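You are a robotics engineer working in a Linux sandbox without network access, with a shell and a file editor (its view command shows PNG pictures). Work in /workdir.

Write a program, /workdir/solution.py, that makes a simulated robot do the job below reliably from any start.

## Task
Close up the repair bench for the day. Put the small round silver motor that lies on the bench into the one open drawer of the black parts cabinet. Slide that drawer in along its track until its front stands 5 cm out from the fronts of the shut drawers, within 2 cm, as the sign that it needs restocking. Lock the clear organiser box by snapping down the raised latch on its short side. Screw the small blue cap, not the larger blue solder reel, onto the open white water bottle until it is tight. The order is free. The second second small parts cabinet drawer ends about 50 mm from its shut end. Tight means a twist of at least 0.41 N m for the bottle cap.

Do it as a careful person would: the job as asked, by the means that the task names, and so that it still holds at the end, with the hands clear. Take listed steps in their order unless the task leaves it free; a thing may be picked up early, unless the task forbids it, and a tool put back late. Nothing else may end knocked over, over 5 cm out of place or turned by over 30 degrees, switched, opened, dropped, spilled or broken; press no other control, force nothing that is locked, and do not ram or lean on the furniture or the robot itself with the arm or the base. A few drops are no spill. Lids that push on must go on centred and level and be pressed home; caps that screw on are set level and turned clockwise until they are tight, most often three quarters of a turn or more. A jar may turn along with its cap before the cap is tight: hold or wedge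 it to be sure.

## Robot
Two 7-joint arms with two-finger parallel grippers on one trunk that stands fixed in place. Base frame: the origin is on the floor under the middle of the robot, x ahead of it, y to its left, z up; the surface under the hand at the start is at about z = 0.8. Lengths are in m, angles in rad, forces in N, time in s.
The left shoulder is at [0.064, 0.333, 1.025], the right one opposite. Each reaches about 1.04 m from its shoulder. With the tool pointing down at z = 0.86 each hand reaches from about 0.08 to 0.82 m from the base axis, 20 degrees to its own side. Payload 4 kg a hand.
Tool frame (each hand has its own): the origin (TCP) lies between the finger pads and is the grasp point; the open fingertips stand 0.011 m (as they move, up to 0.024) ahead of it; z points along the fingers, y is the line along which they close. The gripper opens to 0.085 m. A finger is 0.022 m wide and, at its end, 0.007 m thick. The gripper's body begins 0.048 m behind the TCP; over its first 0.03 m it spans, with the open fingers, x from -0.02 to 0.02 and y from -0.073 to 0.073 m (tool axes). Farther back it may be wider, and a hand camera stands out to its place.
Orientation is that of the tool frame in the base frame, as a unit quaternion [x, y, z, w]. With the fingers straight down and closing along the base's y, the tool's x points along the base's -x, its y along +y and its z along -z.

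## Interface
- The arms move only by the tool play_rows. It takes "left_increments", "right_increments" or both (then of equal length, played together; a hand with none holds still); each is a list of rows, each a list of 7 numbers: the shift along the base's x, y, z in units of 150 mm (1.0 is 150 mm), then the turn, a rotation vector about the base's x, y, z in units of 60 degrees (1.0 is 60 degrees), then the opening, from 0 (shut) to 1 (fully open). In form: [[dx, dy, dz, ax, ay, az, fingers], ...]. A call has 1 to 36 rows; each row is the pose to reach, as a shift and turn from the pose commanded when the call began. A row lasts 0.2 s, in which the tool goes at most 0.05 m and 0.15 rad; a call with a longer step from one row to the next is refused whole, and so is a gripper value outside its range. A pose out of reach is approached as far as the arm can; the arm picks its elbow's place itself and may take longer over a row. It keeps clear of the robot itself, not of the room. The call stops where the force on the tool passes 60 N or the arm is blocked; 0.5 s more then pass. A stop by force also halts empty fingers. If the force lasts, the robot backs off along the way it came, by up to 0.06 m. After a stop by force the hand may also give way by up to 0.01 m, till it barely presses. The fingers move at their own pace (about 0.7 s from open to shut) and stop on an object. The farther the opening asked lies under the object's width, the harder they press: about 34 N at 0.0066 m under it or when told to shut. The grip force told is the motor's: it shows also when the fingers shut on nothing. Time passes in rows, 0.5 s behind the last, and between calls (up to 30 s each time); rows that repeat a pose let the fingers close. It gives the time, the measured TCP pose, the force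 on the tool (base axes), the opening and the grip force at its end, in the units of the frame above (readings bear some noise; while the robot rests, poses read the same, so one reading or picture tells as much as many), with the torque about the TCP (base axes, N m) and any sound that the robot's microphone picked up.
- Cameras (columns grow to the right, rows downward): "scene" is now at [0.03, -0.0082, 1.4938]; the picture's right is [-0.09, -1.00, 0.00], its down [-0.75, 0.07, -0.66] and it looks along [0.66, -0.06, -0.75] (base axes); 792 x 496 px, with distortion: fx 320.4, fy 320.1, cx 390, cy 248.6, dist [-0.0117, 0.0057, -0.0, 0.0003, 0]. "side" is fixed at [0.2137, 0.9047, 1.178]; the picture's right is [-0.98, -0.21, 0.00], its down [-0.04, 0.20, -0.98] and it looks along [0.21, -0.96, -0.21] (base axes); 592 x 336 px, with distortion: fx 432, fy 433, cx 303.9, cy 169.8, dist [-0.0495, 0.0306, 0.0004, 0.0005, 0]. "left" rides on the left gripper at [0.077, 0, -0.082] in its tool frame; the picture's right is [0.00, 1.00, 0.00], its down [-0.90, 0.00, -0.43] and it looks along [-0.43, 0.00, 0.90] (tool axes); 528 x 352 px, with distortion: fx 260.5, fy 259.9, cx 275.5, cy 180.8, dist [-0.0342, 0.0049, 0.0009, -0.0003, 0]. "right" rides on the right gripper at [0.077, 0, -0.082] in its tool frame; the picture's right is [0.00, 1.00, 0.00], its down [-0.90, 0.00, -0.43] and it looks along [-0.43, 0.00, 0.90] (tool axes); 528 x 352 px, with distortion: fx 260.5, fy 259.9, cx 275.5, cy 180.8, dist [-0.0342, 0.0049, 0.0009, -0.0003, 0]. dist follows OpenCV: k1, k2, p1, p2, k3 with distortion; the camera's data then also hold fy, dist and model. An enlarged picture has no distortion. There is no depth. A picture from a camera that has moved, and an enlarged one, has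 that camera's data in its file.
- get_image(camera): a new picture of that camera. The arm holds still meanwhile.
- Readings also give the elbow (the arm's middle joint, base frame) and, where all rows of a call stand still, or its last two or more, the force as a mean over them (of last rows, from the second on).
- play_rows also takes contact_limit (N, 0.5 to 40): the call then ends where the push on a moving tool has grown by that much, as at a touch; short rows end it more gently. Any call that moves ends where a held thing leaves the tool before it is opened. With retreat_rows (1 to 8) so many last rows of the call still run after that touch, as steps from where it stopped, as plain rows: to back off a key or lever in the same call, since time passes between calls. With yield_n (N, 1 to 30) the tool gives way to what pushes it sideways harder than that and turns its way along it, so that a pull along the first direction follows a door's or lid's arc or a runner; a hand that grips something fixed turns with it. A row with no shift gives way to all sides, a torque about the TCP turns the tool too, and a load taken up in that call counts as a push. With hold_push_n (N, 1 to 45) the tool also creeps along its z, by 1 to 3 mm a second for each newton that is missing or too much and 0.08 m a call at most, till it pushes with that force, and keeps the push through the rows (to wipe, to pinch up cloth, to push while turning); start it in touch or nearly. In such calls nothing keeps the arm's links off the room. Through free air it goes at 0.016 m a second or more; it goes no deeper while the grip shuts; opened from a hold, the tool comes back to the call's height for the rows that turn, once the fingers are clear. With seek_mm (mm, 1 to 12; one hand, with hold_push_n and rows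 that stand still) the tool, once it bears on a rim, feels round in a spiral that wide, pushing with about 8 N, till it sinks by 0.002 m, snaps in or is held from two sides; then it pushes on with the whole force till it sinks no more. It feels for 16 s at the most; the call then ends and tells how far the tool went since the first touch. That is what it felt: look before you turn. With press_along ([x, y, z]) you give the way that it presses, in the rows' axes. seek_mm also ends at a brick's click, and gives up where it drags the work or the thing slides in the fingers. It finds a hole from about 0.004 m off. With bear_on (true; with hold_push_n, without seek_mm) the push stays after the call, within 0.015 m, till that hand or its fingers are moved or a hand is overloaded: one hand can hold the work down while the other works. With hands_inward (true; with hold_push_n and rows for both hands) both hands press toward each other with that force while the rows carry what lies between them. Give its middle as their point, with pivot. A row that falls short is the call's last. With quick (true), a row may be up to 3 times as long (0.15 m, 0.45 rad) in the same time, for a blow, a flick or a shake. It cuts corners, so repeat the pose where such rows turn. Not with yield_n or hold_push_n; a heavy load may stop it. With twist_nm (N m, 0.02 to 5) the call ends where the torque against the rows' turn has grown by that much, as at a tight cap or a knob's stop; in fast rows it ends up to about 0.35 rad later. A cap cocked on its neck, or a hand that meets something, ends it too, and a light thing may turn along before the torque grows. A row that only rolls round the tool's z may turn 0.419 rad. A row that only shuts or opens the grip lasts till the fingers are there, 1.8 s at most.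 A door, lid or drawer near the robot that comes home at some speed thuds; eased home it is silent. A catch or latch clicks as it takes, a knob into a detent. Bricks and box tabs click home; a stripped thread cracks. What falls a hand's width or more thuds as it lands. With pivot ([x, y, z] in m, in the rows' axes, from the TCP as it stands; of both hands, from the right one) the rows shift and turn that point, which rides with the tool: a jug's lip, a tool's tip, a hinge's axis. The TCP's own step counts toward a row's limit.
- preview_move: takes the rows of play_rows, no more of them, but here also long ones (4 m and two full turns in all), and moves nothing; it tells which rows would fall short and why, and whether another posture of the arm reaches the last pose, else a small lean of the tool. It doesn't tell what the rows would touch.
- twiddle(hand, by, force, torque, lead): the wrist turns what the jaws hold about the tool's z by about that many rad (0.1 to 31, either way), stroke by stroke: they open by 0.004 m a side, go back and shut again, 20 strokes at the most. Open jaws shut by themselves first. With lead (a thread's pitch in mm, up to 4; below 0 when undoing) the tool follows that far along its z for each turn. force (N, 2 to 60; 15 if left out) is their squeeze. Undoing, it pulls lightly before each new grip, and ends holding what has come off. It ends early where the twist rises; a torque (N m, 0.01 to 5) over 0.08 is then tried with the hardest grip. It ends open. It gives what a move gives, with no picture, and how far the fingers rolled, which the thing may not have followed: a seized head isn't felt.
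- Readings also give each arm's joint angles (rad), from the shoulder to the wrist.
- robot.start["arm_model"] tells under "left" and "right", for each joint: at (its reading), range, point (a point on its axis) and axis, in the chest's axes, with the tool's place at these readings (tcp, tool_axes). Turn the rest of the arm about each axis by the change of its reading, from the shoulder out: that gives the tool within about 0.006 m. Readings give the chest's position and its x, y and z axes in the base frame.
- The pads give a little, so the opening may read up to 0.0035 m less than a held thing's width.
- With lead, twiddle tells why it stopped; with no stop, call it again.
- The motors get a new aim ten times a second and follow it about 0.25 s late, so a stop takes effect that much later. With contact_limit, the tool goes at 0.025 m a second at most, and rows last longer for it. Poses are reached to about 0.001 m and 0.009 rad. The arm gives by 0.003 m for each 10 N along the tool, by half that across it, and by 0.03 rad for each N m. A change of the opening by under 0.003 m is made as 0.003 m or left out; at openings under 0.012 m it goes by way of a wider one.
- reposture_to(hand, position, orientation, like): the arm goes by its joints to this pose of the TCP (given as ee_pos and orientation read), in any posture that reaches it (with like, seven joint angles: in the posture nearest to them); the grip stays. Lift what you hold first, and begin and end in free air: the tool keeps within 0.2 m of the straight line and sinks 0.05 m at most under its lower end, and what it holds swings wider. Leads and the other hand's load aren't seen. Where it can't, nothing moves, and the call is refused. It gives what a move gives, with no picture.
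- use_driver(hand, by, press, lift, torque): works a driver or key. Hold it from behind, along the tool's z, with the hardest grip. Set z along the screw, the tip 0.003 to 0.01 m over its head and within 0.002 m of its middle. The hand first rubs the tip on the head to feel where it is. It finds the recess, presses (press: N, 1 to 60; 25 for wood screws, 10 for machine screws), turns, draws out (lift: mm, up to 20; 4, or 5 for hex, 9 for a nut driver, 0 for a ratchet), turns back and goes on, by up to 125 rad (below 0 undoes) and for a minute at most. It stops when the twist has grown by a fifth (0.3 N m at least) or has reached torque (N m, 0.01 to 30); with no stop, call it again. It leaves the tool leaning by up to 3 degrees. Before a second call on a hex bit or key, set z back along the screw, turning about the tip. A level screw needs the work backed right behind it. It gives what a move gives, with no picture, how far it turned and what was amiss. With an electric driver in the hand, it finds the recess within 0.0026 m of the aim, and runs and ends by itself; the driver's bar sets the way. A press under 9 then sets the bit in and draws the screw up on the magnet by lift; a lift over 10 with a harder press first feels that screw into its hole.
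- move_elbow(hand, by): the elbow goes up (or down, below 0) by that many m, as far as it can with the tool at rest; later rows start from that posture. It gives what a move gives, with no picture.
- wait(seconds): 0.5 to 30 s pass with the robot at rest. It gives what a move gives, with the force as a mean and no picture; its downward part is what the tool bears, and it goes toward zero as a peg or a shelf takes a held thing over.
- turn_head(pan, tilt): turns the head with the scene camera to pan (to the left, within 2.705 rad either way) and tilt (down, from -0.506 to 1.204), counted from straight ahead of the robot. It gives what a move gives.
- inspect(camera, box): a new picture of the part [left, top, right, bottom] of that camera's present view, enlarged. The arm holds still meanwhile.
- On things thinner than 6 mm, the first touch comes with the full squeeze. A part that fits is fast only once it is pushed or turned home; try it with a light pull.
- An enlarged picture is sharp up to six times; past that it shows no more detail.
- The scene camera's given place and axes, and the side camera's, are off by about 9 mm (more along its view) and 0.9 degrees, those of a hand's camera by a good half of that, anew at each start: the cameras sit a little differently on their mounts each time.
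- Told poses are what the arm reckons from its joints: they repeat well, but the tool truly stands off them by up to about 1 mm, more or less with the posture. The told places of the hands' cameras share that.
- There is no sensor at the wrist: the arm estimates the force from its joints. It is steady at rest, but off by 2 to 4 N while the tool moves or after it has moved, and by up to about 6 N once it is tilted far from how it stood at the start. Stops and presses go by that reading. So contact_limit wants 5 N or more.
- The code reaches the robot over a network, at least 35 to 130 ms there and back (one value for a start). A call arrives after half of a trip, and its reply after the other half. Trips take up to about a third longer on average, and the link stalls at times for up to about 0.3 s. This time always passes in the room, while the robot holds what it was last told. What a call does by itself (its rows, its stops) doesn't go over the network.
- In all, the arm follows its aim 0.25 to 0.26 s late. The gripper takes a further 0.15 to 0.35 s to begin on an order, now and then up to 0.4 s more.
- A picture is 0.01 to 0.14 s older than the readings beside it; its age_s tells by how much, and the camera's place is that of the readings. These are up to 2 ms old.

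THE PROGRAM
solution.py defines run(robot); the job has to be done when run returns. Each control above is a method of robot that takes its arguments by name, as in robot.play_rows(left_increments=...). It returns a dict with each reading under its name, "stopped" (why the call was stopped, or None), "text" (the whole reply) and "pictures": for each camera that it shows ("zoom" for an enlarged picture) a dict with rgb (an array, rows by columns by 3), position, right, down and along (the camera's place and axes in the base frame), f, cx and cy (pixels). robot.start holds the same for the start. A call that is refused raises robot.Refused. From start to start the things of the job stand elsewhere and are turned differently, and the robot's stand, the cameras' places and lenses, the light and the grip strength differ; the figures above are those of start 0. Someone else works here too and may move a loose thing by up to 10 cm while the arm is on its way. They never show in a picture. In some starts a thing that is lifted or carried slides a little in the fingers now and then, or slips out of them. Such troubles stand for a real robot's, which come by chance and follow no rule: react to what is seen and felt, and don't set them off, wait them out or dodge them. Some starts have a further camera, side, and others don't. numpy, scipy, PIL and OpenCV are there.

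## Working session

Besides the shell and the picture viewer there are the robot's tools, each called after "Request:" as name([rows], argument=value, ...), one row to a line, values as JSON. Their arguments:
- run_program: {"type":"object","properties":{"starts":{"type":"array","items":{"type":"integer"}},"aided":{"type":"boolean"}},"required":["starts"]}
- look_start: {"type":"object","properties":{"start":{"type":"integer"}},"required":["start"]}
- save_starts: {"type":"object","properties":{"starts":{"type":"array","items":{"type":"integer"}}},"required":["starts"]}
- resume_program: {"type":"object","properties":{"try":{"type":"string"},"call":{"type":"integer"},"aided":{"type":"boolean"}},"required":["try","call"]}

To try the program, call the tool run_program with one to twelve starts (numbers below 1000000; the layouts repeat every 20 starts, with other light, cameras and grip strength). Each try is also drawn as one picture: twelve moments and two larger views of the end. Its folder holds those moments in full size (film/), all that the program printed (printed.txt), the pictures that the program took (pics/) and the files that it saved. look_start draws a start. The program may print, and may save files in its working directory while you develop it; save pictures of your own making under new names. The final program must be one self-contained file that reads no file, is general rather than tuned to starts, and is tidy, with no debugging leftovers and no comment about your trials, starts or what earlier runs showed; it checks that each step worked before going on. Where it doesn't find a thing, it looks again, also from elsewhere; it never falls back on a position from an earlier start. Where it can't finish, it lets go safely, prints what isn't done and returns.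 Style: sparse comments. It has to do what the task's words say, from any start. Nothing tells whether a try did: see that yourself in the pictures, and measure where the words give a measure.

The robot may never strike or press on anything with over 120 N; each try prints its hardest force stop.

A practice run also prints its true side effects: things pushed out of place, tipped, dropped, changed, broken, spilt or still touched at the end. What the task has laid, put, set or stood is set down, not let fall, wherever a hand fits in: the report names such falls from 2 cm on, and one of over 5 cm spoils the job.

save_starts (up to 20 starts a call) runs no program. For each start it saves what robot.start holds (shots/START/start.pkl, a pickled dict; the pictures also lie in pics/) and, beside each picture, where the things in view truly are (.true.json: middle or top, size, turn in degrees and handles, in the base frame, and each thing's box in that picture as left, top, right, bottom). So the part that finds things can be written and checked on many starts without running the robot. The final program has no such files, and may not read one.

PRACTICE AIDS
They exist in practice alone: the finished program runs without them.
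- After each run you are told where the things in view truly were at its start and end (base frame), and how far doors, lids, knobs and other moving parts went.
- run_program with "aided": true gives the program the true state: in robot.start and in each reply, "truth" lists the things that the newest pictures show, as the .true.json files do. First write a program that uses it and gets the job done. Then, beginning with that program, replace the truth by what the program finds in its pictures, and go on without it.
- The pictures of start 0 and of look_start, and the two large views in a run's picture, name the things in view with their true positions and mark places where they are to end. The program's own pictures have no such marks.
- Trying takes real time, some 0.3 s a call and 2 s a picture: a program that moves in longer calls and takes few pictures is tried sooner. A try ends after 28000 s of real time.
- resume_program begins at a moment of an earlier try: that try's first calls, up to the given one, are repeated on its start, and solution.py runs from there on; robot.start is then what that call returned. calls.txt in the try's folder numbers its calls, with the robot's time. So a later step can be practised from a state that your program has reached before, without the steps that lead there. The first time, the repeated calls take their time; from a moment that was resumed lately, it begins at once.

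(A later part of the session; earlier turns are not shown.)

View /workdir/pics/v.png

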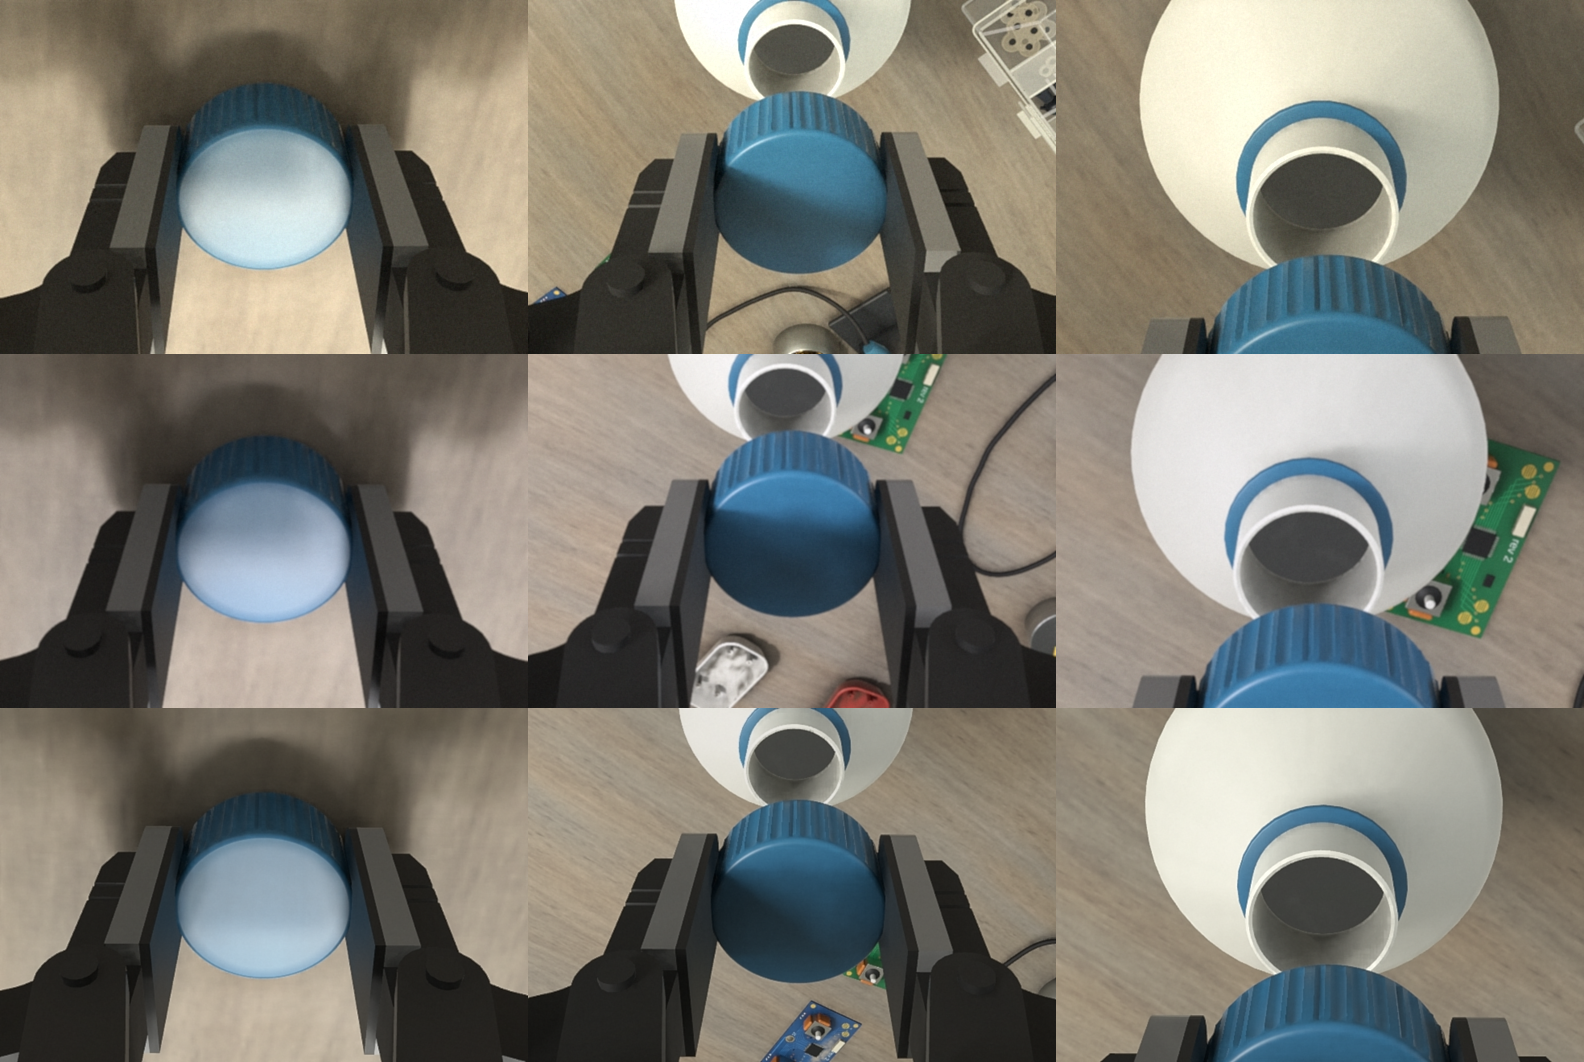

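```bash
cd /workdir; md5sum solution.py dev/final_1.py; ls runs | tail -15; ls runs/037_start202 | head; ls runs/037_start202/pics | head; ls runs/037_start202/pics | wc -l; ls runs/037_start200/film; cat dev/mont.py
```

```text
f92bc87968f127e8ea5fbf137977bea3  solution.py
f92bc87968f127e8ea5fbf137977bea3  dev/final_1.py
035_start118
035_start119
035_start124
036_start112
036_start116
037_start200
037_start201
037_start202
037_start203
037_start204
037_start205
037_start206
037_start207
037_start208
037_start209
calls.txt
film
film.png
pics
printed.txt
solution.py
000_left.json
000_left.png
000_right.json
000_right.png
000_scene.json
000_scene.png
000_side.json
000_side.png
007_left.json
007_left.png
552
00_0s.png
01_25s.png
02_58s.png
03_91s.png
04_114s.png
05_159s.png
06_190s.png
07_245s.png
08_320s.png
09_406s.png
10_485s.png
11_589s.png
import cv2,numpy as np,sys
def mont(files,cols=2,w=None,out='/workdir/pics/v.png',label=False):
    ims=[cv2.imread(f) if isinstance(f,str) else f for f in files]
    w=w or max(i.shape[1] for i in ims)
    ims=[cv2.resize(i,(w,int(i.shape[0]*w/i.shape[1])),interpolation=cv2.INTER_AREA if i.shape[1]>w else cv2.INTER_CUBIC) for i in ims]
    if label:
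        for i,f in zip(ims,files): cv2.putText(i,f[-22:-4] if isinstance(f,str) else '',(3,14),0,0.45,(0,0,255),1)
    h=max(i.shape[0] for i in ims)
    ims=[np.pad(i,((0,h-i.shape[0]),(0,0),(0,0))) for i in ims]
    while len(ims)%cols: ims.append(ims[0]*0)
    cv2.imwrite(out,np.vstack([np.hstack(ims[i:i+cols]) for i in range(0,len(ims),cols)]))
if __name__=='__main__':
    mont(sys.argv[3:],int(sys.argv[1]),int(sys.argv[2]),label=True)
```

```bash
cd /workdir; cat solution.py | sed -n 1,620p
```

```text
"""Closes up the repair bench: locks the box, stores the motor, sets the drawer and caps the bottle."""
import collections
import itertools

import cv2
import numpy as np
from scipy.ndimage import gaussian_filter1d
from scipy.optimize import least_squares
from scipy.spatial.transform import Rotation as Rot

UP = np.array([0.0, 0.0, 1.0])
STILL = [(np.zeros(3), np.zeros(3))] * 3
OPEN, FINGER_W = 0.085, 0.022
CAMERA_AT, CAMERA_ALONG = np.array([0.077, 0, -0.082]), np.array([-0.43, 0, 0.903])
FREE_AIR = 0.34  # over the bench; a hand travels at this height or above
LEANS = (0, 0.12, -0.12, 0.24, -0.24, 0.4, -0.4, 0.6, -0.6, 0.8)
HOVER = 0.09  # over a thing, for the last look at it
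TRIES = 6
TIPPING_YAW = 1.95  # the way the right hand leans when it has to turn the cap over

# The x and y looked at, then the hand's yaw, lean and bearing of the lean; mirrored for the right hand.
CALIBRATION_VIEWS = ((0.55, 0.15, -2.1, 0, 0), (0.6, 0.05, -1.0, 0.5, 0), (0.6, 0.1, 0.1, 0.65, -0.7),
                     (0.55, 0.2, 1.2, 0.4, 0.6), (0.62, 0.1, 0.2, 0.9, 0.1))
# The angle off the cabinet's normal and the hand's height.
CABINET_VIEWS = ((-0.45, 0.36), (-0.1, 0.34), (0.2, 0.4), (0.05, 0.47), (-0.28, 0.44), (-0.6, 0.46),
                 (-0.28, 0.34), (0.1, 0.34), (0.35, 0.46))

# Sizes of the things; heights count from the bench.
MOTOR_R = 0.010
CAP_R, CAP_H, CAP_EDGE_Z = 0.0167, 0.016, 0.0153
BOTTLE_R, SHOULDER_Z, RING_R, RING_Z, RIM_Z, CAPPED_Z = 0.043, 0.168, 0.017, 0.2115, 0.228, 0.232
LID_L, LID_W, LID_Z = 0.118, 0.076, 0.046  # half length and half width
LABEL_W, FLOOR_UNDER_LABEL = 0.064, 0.046

DRAWER_OUT = 0.05
TWIST, TIGHT = 0.62, 0.5  # N m aimed at and accepted, with a margin over the 0.41 that is asked

Found = collections.namedtuple("Found", "score at yaw")
Drawer = collections.namedtuple("Drawer", "label inward out")
Thing = collections.namedtuple("Thing", "name see level step enough")


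class Trouble(Exception):
    """A step did not go as it should."""


class Refusal(Trouble):
    """The robot would not make a move."""


# ---------------------------------------------------------------- geometry

def heading(angle):
    return np.array([np.cos(angle), np.sin(angle), 0.0])


def bearing(v):
    return np.arctan2(v[1], v[0])


def apart(a, b):
    return np.hypot(a[0] - b[0], a[1] - b[1])


def at_height(p, z):
    return np.array([p[0], p[1], z])


def floats(values):
    return [float(v) for v in values]


def groups(items, near):
    result = []
    for item in items:
        group = next((g for g in result if near(g[0], item)), None)
        if group is None:
            result.append([item])
        else:
            group.append(item)
    return result


def attitude(yaw, lean=0.0, toward=None):
    """Fingers down with the camera on the side `yaw`, then leant to point `toward` a bearing."""
    axis = np.cross(heading(yaw if toward is None else toward), UP)
    return Rot.from_rotvec(lean * axis) * spin(yaw) * Rot.from_quat([1, 0, 0, 0])


def spin(angle):
    return Rot.from_rotvec(angle * UP)


def camera_yaw(R):
    return bearing(R.apply([1, 0, 0]))


def tip_reach(width):
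    """How far the fingertips stand ahead of the TCP at this opening."""
    return np.sqrt(0.0575 ** 2 - (width / 2 - 0.0057) ** 2) - 0.0332


def hand_balls(p, R, width):
    """The hand and wrist as balls: their middles and radii."""
    tip, half = tip_reach(width), width / 2
    balls = [(0.08, 0, -0.094, 0.024), (-0.036, 0, -0.098, 0.024), (0, 0, -0.09, 0.039), (0, 0, -0.125, 0.041)]
    balls += [(0, 0, -z, 0.046) for z in (0.16, 0.2, 0.24)] + [(0, 0, -z, 0.06) for z in (0.27, 0.31)]
    for s in (-1, 1):
        balls += [(0, s * (half + 0.004), tip - 0.012, 0.012), (0, s * (half + 0.018), tip - 0.048, 0.018),
                  (0, s * 0.054, -0.064, 0.019), (0.062, s * 0.028, -0.147, 0.024)]
    balls = np.array(balls)
    return p + R.apply(balls[:, :3]), balls[:, 3]


def camera_pose(target, R, distance):
    """The tool's pose that has `target` in the middle of its camera's picture."""
    return target - R.apply(CAMERA_ALONG * distance + CAMERA_AT), R


# ---------------------------------------------------------------- cameras

class View:
    """A picture with its camera's data, corrected by the error of the camera's mount."""

    def __init__(self, data, mount):
        self.rgb = np.ascontiguousarray(data["rgb"])
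        self.size = np.array(self.rgb.shape[1::-1])
        self.K = np.array([[data["f"], 0, data["cx"]], [0, data.get("fy", data["f"]), data["cy"]], [0, 0, 1]])
        self.dist = np.array(data.get("dist", np.zeros(5)), float)
        axes = Rot.from_matrix(np.array([data["right"], data["down"], data["along"]]).T)
        self.pos = data["position"] + axes.apply(mount[:3])
        self.R = (axes * Rot.from_rotvec(mount[3:])).as_matrix()

    def project(self, points):
        d = (points - self.pos) @ self.R
        xy = d[..., :2] / np.maximum(d[..., 2:], 1e-3)
        r2 = np.minimum((xy ** 2).sum(-1, keepdims=True), 3)
        k1, k2, p1, p2 = self.dist[:4]
        xy = xy * (1 + k1 * r2 + k2 * r2 ** 2 + 2 * (xy @ [p2, p1])[..., None]) + r2 * [p2, p1]
        return xy * np.diag(self.K)[:2] + self.K[:2, 2]

    def rays(self, pixels):
        xy = cv2.undistortPoints(np.asarray(pixels, float).reshape(-1, 1, 2), self.K, self.dist)[:, 0]
        d = np.c_[xy, np.ones(len(xy))] @ self.R.T
        return d / np.linalg.norm(d, axis=1, keepdims=True)

    def on_level(self, pixels, z):
        d = self.rays(pixels)
        return self.pos + d * (z - self.pos[2]) / d[:, 2:]


def meet(pa, da, pb, db):
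    """Where pairs of rays come nearest, and by what angle they miss each other."""
    n = np.cross(da, db)
    nn = np.maximum((n * n).sum(-1), 1e-9)
    s = (np.cross(pb - pa, db) * n).sum(-1) / nn
    t = (np.cross(pb - pa, da) * n).sum(-1) / nn
    miss = (n @ (pb - pa)) / np.sqrt(nn) / np.hypot(s, t)
    return (pa + da * s[..., None] + pb + db * t[..., None]) / 2, np.where((s > 0.05) & (t > 0.05), miss, 1.0)


def calibrate(pictures):
    """The mount's error and the bench's height, from pictures that one hand took in several poses."""
    sift = cv2.SIFT_create(2500, contrastThreshold=0.008)
    found = [sift.detectAndCompute(cv2.cvtColor(p["rgb"], cv2.COLOR_RGB2GRAY), None) for p in pictures]
    pixels = [cv2.KeyPoint_convert(keys) - 0.25 for keys, _ in found]  # SIFT's doubling shifts them
    pairs = []
    for i, j in itertools.combinations(range(len(pictures)), 2):
        matches = cv2.BFMatcher().knnMatch(found[i][1], found[j][1], k=2)
        good = np.array([(a.queryIdx, a.trainIdx) for a, b in matches if a.distance < 0.75 * b.distance])
        if len(good) >= 8:
            pairs.append((i, j, pixels[i][good[:, 0]], pixels[j][good[:, 1]]))
    if len(pairs) < 3:
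        raise Trouble("a hand's camera saw too little to be calibrated")

    def cross(mount):
        v = [View(p, mount) for p in pictures]
        met = [meet(v[i].pos, v[i].rays(a), v[j].pos, v[j].rays(b)) for i, j, a, b in pairs]
        return np.hstack([m[0][:, 2] for m in met]), np.hstack([m[1] for m in met])

    def gaps(x):
        v = [View(p, x[:6]) for p in pictures]
        return np.vstack([v[i].on_level(a, x[6]) - v[j].on_level(b, x[6]) for i, j, a, b in pairs])[:, :2]

    mount = np.zeros(6)
    for scale in (0.008, 0.002):
        mount = least_squares(lambda m: np.r_[cross(m)[1] / scale, m / 0.02], mount, loss="cauchy", x_scale=0.005).x
    heights, miss = cross(mount)
    heights = heights[np.abs(miss) < 0.003]
    x = np.r_[mount, max(heights, key=lambda z: np.sum(np.abs(heights - z) < 0.0015))]
    for limit in (0.003, 0.0015):
        flat = np.linalg.norm(gaps(x), axis=1) < limit
        x = least_squares(lambda x: gaps(x)[flat].ravel() / 0.0003, x, loss="cauchy", x_scale=0.005).x
    return x[:6], x[6]


# ---------------------------------------------------------------- seeing

def ramp(values, low, high):
    return np.clip((values - low) / (high - low), 0, 1).astype(np.float32)


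def blueness(rgb):
    return ramp(np.log((rgb[..., 2] + 10.0) / (rgb[..., 0] + 10.0)), 0.12, 0.42)


def thin_lines(image):
    return cv2.morphologyEx(image.astype(np.float32), cv2.MORPH_TOPHAT, np.ones((5, 5)))


def block(near, far, half):
    return lambda u, v: (near <= u) & (u <= far) & (np.abs(v) <= half)


def ring(inner, outer, at=0.0):
    return lambda u, v: (inner <= np.hypot(u - at, v)) & (np.hypot(u - at, v) <= outer)


def without(shape, hole):
    return lambda u, v: shape(u, v) & ~hole(u, v)


def better(*finds):
    return max(finds, key=lambda found: found.score)


class Plan:
    """Views laid out on one level as seen from above, with cues that hardly depend on the light."""

    def __init__(self, views, middle, half, step, skip=()):
        lines = [np.arange(-h, h, step) for h in np.broadcast_to(half, 2)]
        self.step, self.grid = step, np.stack(np.meshgrid(*lines, [0.0]), -1)[:, :, 0] + middle
        rgb = np.zeros(self.grid.shape, np.uint8)
        for view in views:
            pixels = view.project(self.grid).astype(np.float32)
            cv2.remap(view.rgb, pixels, None, cv2.INTER_LINEAR, rgb, cv2.BORDER_TRANSPARENT)
        self.allowed = seen = rgb.any(axis=2)
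        if not seen.any():
            raise Trouble("a place to look at was out of the camera's view")
        for place in skip:
            self.allowed = self.allowed & (self.distances(place) > 0.04)
        log = np.log(rgb + np.float32(10))
        light, warmth = log.mean(axis=2), log[..., 0] - log[..., 2]
        self.light = light - np.median(light[seen])
        self.warmth = np.where(seen, warmth - np.percentile(warmth[seen], 60), 0)
        self.blue = blueness(rgb) * (rgb[..., 2] > rgb[..., 1])
        self.grey = ramp(self.warmth, -0.04, -0.14) * ramp(self.warmth, -0.5, -0.35)
        self.brass = ramp(self.warmth, 0.05, 0.3)
        self.bare = ramp(np.abs(self.warmth), 0.12, 0.07) * ramp(self.light, -1.0, -0.7)

    def distances(self, place):
        return np.linalg.norm((self.grid - place)[..., :2], axis=2)

    def mask(self, shape, yaw, reach=None):
        n = (len(self.grid) - 1) / 2 if reach is None else int(reach / self.step)
        x, y = np.meshgrid(*[np.arange(-n, n + 1) * self.step] * 2)
        return shape(x * np.cos(yaw) + y * np.sin(yaw), y * np.cos(yaw) - x * np.sin(yaw))

    def match(self, parts, reach, yaws=(0.0,)):
        """Where the cues, each averaged over its part of a shape, have the largest weighted product."""
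        n = int(reach / self.step)
        best = Found(-1, None, None)
        for yaw in yaws:
            score = self.allowed[n:-n, n:-n]
            for cue, part, weight in parts:
                mask = self.mask(part, yaw, reach).astype(np.float32)
                score = score * np.abs(cv2.matchTemplate(cue, mask / mask.sum(), cv2.TM_CCORR)) ** weight
            if score.max() > best.score:
                best = Found(score.max(), self.grid[n:, n:][np.unravel_index(score.argmax(), score.shape)], yaw)
        return best


def see_motor(plan):
    """A grey can with a brass weight before it, or on top if it stands. The yaw points to the weight."""
    lying = [(plan.grey, block(-0.007, 0.007, 0.009), 1), (plan.brass, block(0.0125, 0.0175, 0.0065), 0.5),
             (plan.bare, ring(0.017, 0.022, 0.004), 3)]
    standing = [(plan.grey, without(ring(0, 0.0095), block(0, 1, 1)), 1), (plan.brass, block(0.002, 0.007, 0.005), 1),
                (plan.bare, ring(0.0125, 0.017), 6)]
    return better(plan.match(lying, 0.027, np.arange(0, 2 * np.pi, min(0.2, 150 * plan.step))),
                  plan.match(standing, 0.018, np.arange(0, 2 * np.pi, 0.4)))


def see_cap(plan):
    """A blue disc that is smaller than the solder reel. Only on its side does it have a yaw, that of its axis."""
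    flat = plan.match([(plan.blue, ring(0, 0.016), 3), (1 - plan.blue, ring(0.019, 0.024), 1.5)], 0.025)
    ends = without(block(-0.008, 0.008, 0.026), block(-1, 1, 0.021))
    faces = without(block(-0.017, 0.017, 0.012), block(-0.012, 0.012, 1))
    parts = [(plan.blue, block(-0.007, 0.007, 0.016), 6), (1 - plan.blue, ends, 4), (1 - plan.blue, faces, 2)]
    return better(flat._replace(yaw=None), plan.match(parts, 0.028, np.arange(0, np.pi, 0.2)))


def is_upright(cap, views):
    """Lying flat, and evenly lit rather than hollow."""
    plan = Plan(views, cap.at + CAP_H / 2 * UP, 0.02, 0.0005)
    radii = plan.distances(cap.at)
    shade = np.percentile(plan.light[radii < 0.016], 90) - np.percentile(plan.light[radii < 0.012], 25)
    return cap.yaw is None and shade < 0.25


def see_neck(plan):
    """The open bottle: a thin blue collar on a white shoulder, round a darker mouth."""
    collar = ramp(thin_lines(-plan.warmth), 0.05, 0.2)
    plain = (1 - plan.blue) * (1 - collar)
    white = ramp(plan.light, 0, 0.25) * plain
    halves = [lambda u, v, a=a: ring(0.015, 0.0175)(u, v) & (u * np.cos(a) + v * np.sin(a) > 0.004)
              for a in np.arange(4) * np.pi / 2]
    parts = [(plain, ring(0, 0.012), 3), (1 - white, ring(0, 0.015), 0.3),
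             (plain, ring(0.02, 0.03), 3), (white, ring(0.02, 0.038), 1)]
    return plan.match(parts + [(collar, half, 0.25) for half in halves], 0.039)


def see_capped(plan):
    """The cap on the bottle's white shoulder."""
    white = ramp(plan.light, 0, 0.25) * (1 - plan.blue)
    parts = [(plan.blue, ring(0, CAP_R), 1), (1 - plan.blue, ring(0.02, 0.026), 1), (white, ring(0.02, 0.03), 1)]
    return plan.match(parts, 0.031)


def see_lid(plan):
    """The clear box: a grey rectangle with a bright outline."""
    def lid(margin):
        return block(-LID_L - margin, LID_L + margin, LID_W + margin)

    lines = ramp(thin_lines(plan.light), 0.04, 0.15)
    parts = [(lines, without(lid(0.002), lid(-0.002)), 1), (plan.grey, lid(0), 1),
             (plan.bare, without(lid(0.02), lid(0.008)), 1)]
    return plan.match(parts, 0.17, np.arange(0, np.pi, 0.025))


def see_latch(views, hinge, yaw):
    """The raised latch: a pale flap with bare bench round it. Its place is that of its hinge."""
    plan = Plan(views, hinge, 0.06, 0.0005)
    pale, flap = ramp(plan.warmth, -0.03, -0.08), block(0.002, 0.022, 0.018)
    parts = [(pale, flap, 1), (1 - pale, block(0.0235, 0.029, 0.018), 1),
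             (1 - pale, without(block(0.008, 0.022, 0.025), flap), 1)]
    found = plan.match(parts, 0.04, [yaw])
    return found if found.score > 0.7 and abs((found.at - hinge) @ heading(yaw)) < 0.008 else None


MOTOR = Thing("motor", see_motor, MOTOR_R, 0.0013, 0.23)
CAP = Thing("cap", see_cap, CAP_H / 2, 0.0013, 0.7)
NECK = Thing("bottle's neck", see_neck, RING_Z, 0.0012, 0.11)
CAPPED = Thing("capped bottle", see_capped, CAPPED_Z - CAP_H / 4, 0.001, 0.4)
BOX = Thing("organiser box", see_lid, LID_Z, 0.002, 0.2)


def fit_outline(view, outline, firmness):
    """The offsets `x` that lay an outline on a blue thing's edge. `outline(x)` gives points and their outward ways."""
    blue = cv2.GaussianBlur(view.rgb[..., 2] - view.rgb[..., 0].astype(np.float32), None, 1.2)
    x = np.zeros(len(firmness))
    for reach in (0.012, 0.006, 0.002, 0.001):
        points, ways = outline(x)
        pixels = view.project(points[:, None] + ways[:, None] * np.arange(-reach, reach, 0.00005)[:, None])
        profiles = cv2.remap(blue, pixels.astype(np.float32), None, cv2.INTER_LINEAR)
        steepest = gaussian_filter1d(profiles, 4, order=1, mode="nearest").argmin(axis=1)
        edge = pixels[np.arange(len(pixels)), steepest]
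        normals = (view.project(points + 0.001 * np.cross(ways, UP)) - view.project(points)) @ [[0, 1], [-1, 0]]
        normals *= 2 * reach / (normals * (pixels[:, -1] - pixels[:, 0])).sum(axis=1, keepdims=True)

        def misses(x):
            return ((view.project(outline(x)[0]) - edge) * normals).sum(axis=1)

        x = least_squares(lambda x: np.r_[misses(x), x * firmness * reach], x,
                          loss="cauchy", f_scale=reach / 8, x_scale=0.001).x
    if np.mean((np.abs(misses(x)) < 0.0003) & (profiles[:, 0] - profiles[:, -1] > 12)) < 0.7:
        raise Trouble("a blue edge is not where it was seen before")
    return x


def fan(middle, half):
    return np.array([heading(middle + a) for a in np.linspace(-half, half, 60)])


def fit_circle(view, guess, side):
    """The middle of the level blue circle near `guess`, from its far (side 1) or near (-1) edge."""
    spokes = fan(bearing(side * (guess - view.pos)), 1.45)
    x, y, wider = fit_outline(view, lambda x: (guess + [x[0], x[1], 0] + spokes * (CAP_R + x[2]), spokes), [0, 0, 300])
    if abs(wider) > 0.0015:
        raise Trouble("a blue circle has not the size of the cap")
    return guess + [x, y, 0]


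def fit_held_cap(view, middle, closing):
    """The middle of a cap that was taken level at `middle`, and how it has tilted about the closing line."""
    far = fan(bearing(middle - view.pos), 1.2)
    spokes = np.vstack([far, -far])
    edges = spokes * CAP_R + np.repeat([CAP_EDGE_Z - CAP_H / 2, -CAP_H / 2], len(far))[:, None] * UP

    def outline(x):
        tilt = Rot.from_rotvec(closing * x[3] / CAP_R)
        return middle + x[:3] + tilt.apply(edges), tilt.apply(spokes)

    x = fit_outline(view, outline, [30, 30, 30, 100])
    return middle + x[:3], x[3] / CAP_R


def see_labels(view):
    """Rays to the middles of pale, wide patches with writing on them, and how far off their width puts them."""
    grey, found = cv2.cvtColor(view.rgb, cv2.COLOR_RGB2GRAY), []
    for level in range(240, 80, -5):
        mask = (grey > level).astype(np.uint8)
        for contour in cv2.findContours(mask, cv2.RETR_CCOMP, cv2.CHAIN_APPROX_SIMPLE)[0]:
            short, long = sorted(cv2.minAreaRect(contour)[1])
            if 25 < long and 3.2 * short < long < 14 * short and cv2.contourArea(contour) > 0.72 * long * short:
                inside = cv2.fillConvexPoly(np.zeros_like(mask), cv2.convexHull(contour), 1) > 0
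                ink, paper = np.percentile(grey[inside], [5, 80])
                if 0.45 < mask[inside].mean() < 0.95 and ink < 0.78 * paper:
                    pixels = np.argwhere(inside)[:, ::-1]
                    found.append((*pixels.mean(axis=0), np.sqrt(12 * np.linalg.eigvalsh(np.cov(pixels.T))[1])))
    labels = []
    for group in groups(found, lambda a, b: apart(a, b) < 5):
        if len(group) > 2:
            u, v, width = np.median(group, axis=0)
            ray = view.rays([u, v])[0]
            labels.append((ray, LABEL_W * view.K[0, 0] / width / (ray @ view.R[:, 2])))
    return labels


def see_cabinet(views):
    """Roughly where the labels crowd, or None."""
    points = [view.pos + ray * far for view in views for ray, far in see_labels(view)]
    crowds = [[q for q in points if np.linalg.norm(q - p) < 0.2] for p in points]
    crowd = max(crowds, key=len, default=[])
    return np.median(crowd, axis=0) if len(crowd) >= 4 else None


def place_labels(views):
    """The places of the labels on which at least three views agree."""
    seen = [(view.pos, ray, far) for view in views for ray, far in see_labels(view)]

    def votes(point):
        ways = [((point - pos) / far, ray) for pos, ray, far in seen]
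        return sum(np.linalg.norm(np.cross(way, ray)) < 0.006 and abs(way @ ray - 1) < 0.18 for way, ray in ways)

    met = [meet(pa, a, pb, b) for (pa, a, _), (pb, b, _) in itertools.combinations(seen, 2) if apart(pa, pb) > 0.05]
    points = sorted((p for p, miss in met if abs(miss) < 0.006 and votes(p) >= 3), key=votes, reverse=True)
    return np.array([np.median(group, axis=0) for group in groups(points, lambda a, b: np.linalg.norm(a - b) < 0.012)])


def see_drawer(views):
    """The drawer whose label stands out from the plane of the others in one of their rows, or None."""
    labels = place_labels(views)
    planes = [labels[np.abs((labels - a) @ heading(bearing(b - a) + np.pi / 2)) < 0.006]
              for a, b in itertools.combinations(labels, 2) if apart(a, b) > 0.08]
    shut = max(planes, key=len, default=[])
    if len(shut) < 5:
        return None
    middle = shut.mean(axis=0)
    inward = np.r_[np.linalg.svd((shut - middle)[:, :2])[2][1], 0]
    inward *= np.sign(inward @ (middle - views[0].pos))
    out = (middle - labels) @ inward * (np.abs(labels[:, 2:] - shut[:, 2]).min(axis=1) < 0.004)
    return Drawer(labels[out.argmax()], inward, out.max()) if out.max() > 0.015 else None


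# ---------------------------------------------------------------- moving

class Arm:
    def __init__(self, rig, name):
        self.rig, self.name, self.side = rig, name, 1 if name == "left" else -1
        model, chest = rig.last["arm_model"][name], np.array(rig.last["chest position"])
        self.at, self.range = np.array(model["at"]), np.array(model["range"])
        self.points, self.axes = np.array(model["point"]) + chest, np.array(model["axis"])
        self.tcp, self.tool = np.array(model["tcp"]) + chest, np.array(model["tool_axes"]).T
        self.shoulder = self.points[1]
        self.opening = OPEN
        self.taken_at = None  # the pose in which the hand took what it carries

    def read(self, what):
        return self.rig.last[f"{self.name}_{what}"]

    @property
    def p(self):
        return np.array(self.read("ee_pos"))

    @property
    def R(self):
        return Rot.from_quat(self.read("orientation"))

    @property
    def width(self):
        return self.read("gripper_width")

    def outward(self, p):
        return bearing(p - self.shoulder)

    def forward(self, q):
        R, t, points, axes = np.eye(3), np.zeros(3), [], []
        turns = Rot.from_rotvec(self.axes * (q - self.at)[:, None]).as_matrix()
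        for turn, point, axis in zip(turns, self.points, self.axes):
            points.append(R @ point + t)
            axes.append(R @ axis)
            t, R = t + R @ (point - turn @ point), R @ turn
        return R @ self.tcp + t, R @ self.tool, np.array(points), np.array(axes)

    def posture(self, p, R):
        """Joint angles with the elbow up for this pose, and how far they keep from their limits."""
        q = np.array([-self.side * self.outward(p - R.apply([0, 0, 0.31])), 0.5, 0, 1.4, 0, 1.2, 0])
        free = [0, 1, 3, 4, 5, 6]
        for _ in range(60):
            tcp, tool, points, axes = self.forward(q)
            error = np.r_[p - tcp, 0.3 * (R * Rot.from_matrix(tool).inv()).as_rotvec()]
            if np.linalg.norm(error) < 1e-3:
                if q[5] < 0:
                    q[4:] = q[4] + np.pi, -q[5], q[6] + np.pi
                q = (q + np.pi) % (2 * np.pi) - np.pi
                return q, min(*(q - self.range[:, 0]), *(self.range[:, 1] - q), q[3] - 0.2)
            J = np.c_[np.cross(axes, tcp - points), 0.3 * axes].T[:, free]
            step = np.linalg.solve(J.T @ J + 1e-4 * np.eye(6), J.T @ error)
            q[free] += step * min(1, 0.4 / np.abs(step).max())
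        return q, -1

    def aloft(self, p, R):
        """The place in free air over `p`, drawn in if it would be out of reach."""
        high = self.rig.above(p)
        places = (high - back * heading(self.outward(p)) for back in (0, 0.02, 0.04, 0.06))
        return next((place for place in places if self.posture(place, R)[1] > 0.2), high)

    def ease(self, p, R):
        """The least room in the joints on the way down to this pose."""
        return min(self.posture(p, R)[1], self.posture(self.aloft(p, R), R)[1])

    def easiest(self, poses):
        """The first of the poses that leaves the joints ample room, or else the one that leaves most."""
        return max(poses, key=lambda pose: min(self.ease(*pose), 0.5))

    def play(self, steps, **options):
        """Steps are (shift, turn) from the present pose."""
        rows = [floats([*shift / 0.15, *turn / (np.pi / 3), min(1, self.opening / OPEN)]) for shift, turn in steps]
        return self.rig.call("play_rows", **{f"{self.name}_increments": rows}, **options)

    def grip(self, opening):
        self.opening = opening
        self.play(STILL)

    def slide(self, p, R=None, speed=0.2, **options):
        """A straight move that may be stopped; gives the reply."""
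        R = self.R if R is None else R
        while True:
            shift, turn = p - self.p, (R * self.R.inv()).as_rotvec()
            n = int(max(np.linalg.norm(shift) / (0.2 * speed), np.linalg.norm(turn) / 0.14)) + 1
            steps = [(shift * i / n, turn * i / n) for i in range(1, min(n, 35) + 1)]
            reply = self.play(steps + steps[-1:], **options)
            if n <= 35 or reply["stopped"] or np.linalg.norm(p - self.p) > np.linalg.norm(shift):
                return reply

    def move(self, p, R=None, **options):
        """A straight move that has to arrive."""
        R = self.R if R is None else R
        for _ in range(3):
            stopped = self.slide(p, R, **options)["stopped"]
            if np.linalg.norm(p - self.p) < (0.004 if stopped else 0.002) and (R * self.R.inv()).magnitude() < 0.05:
                return
            if stopped:
                break
        raise Trouble(f"the {self.name} hand was stopped on its way")

    def settle(self, p, R):
        """Moves until the hand stands right at `p`."""
        for _ in range(4):
            self.move(p, R, speed=0.1)
            if apart(p, self.p) < 0.0003:
                return

    def roll(self, angle, **options):
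        """Turns clockwise as seen from above, by 3.6 rad at most."""
        n = int(abs(angle) / 0.1) + 1
        return self.play([(np.zeros(3), -UP * angle * i / n) for i in range(1, min(n, 36) + 1)], **options)

    def twist(self):
        """The torque against a clockwise turn, at rest."""
        return self.rig.call("wait", seconds=0.5)[f"{self.name}_wrist_torque"][2]

    def rise(self):
        """Up into free air; a hand that leans too far for that straightens on the way."""
        if self.p[2] < self.rig.bench + FREE_AIR - 0.02:
            R = self.R
            if self.posture(self.aloft(self.p, R), R)[1] < 0:
                self.move(self.p + 0.04 * UP)
                R = attitude(bearing(R.apply([0, 1, 0])) + np.pi / 2)
            self.move(self.aloft(self.p, R), R)

    def travel(self, p, R):
        """To a pose by way of the free air above the bench; a long way down ends at a touch."""
        if self.ease(p, R) < 0.05:
            raise Trouble(f"a place is out of the {self.name} arm's reach")
        self.rise()
        high = self.aloft(p, R)
        if np.linalg.norm(high - self.p) > 0.003 or (R * self.R.inv()).magnitude() > 0.02:
            try:
                self.reposture(high, R)
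            except Refusal:
                self.move(high)
                self.reposture(high, R)
        self.move(p, R, **({"contact_limit": 15} if high[2] - p[2] > 0.1 else {}))

    def reposture(self, p, R):
        pose = dict(position=floats(p), orientation=floats(R.as_quat()), like=floats(self.posture(p, R)[0]))
        if self.rig.call("reposture_to", hand=self.name, **pose)["stopped"]:
            raise Trouble(f"the {self.name} hand was stopped, or lost what it carried")

    def park(self):
        self.travel(np.array([0.36, 0.58 * self.side, self.rig.bench + FREE_AIR]), attitude(0.7 * self.side))

    def take(self, p, R, width):
        """Goes down to `p` and grips a thing of about this width."""
        self.grip(width + 0.016)
        self.move(p + 0.03 * UP, R)
        self.slide(p, R, contact_limit=10)
        if self.p[2] > p[2] + 0.008:
            raise Trouble(f"the {self.name} fingers came down on something")
        self.grip(0)
        self.taken_at = self.p, self.R
        self.check_load(width)

    def lift(self):
        self.move(self.p + 0.03 * UP, speed=0.05)

    def is_held_down(self):
        """Takes the push off, and tries a light pull."""
        self.slide(self.p + 0.002 * UP)
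```

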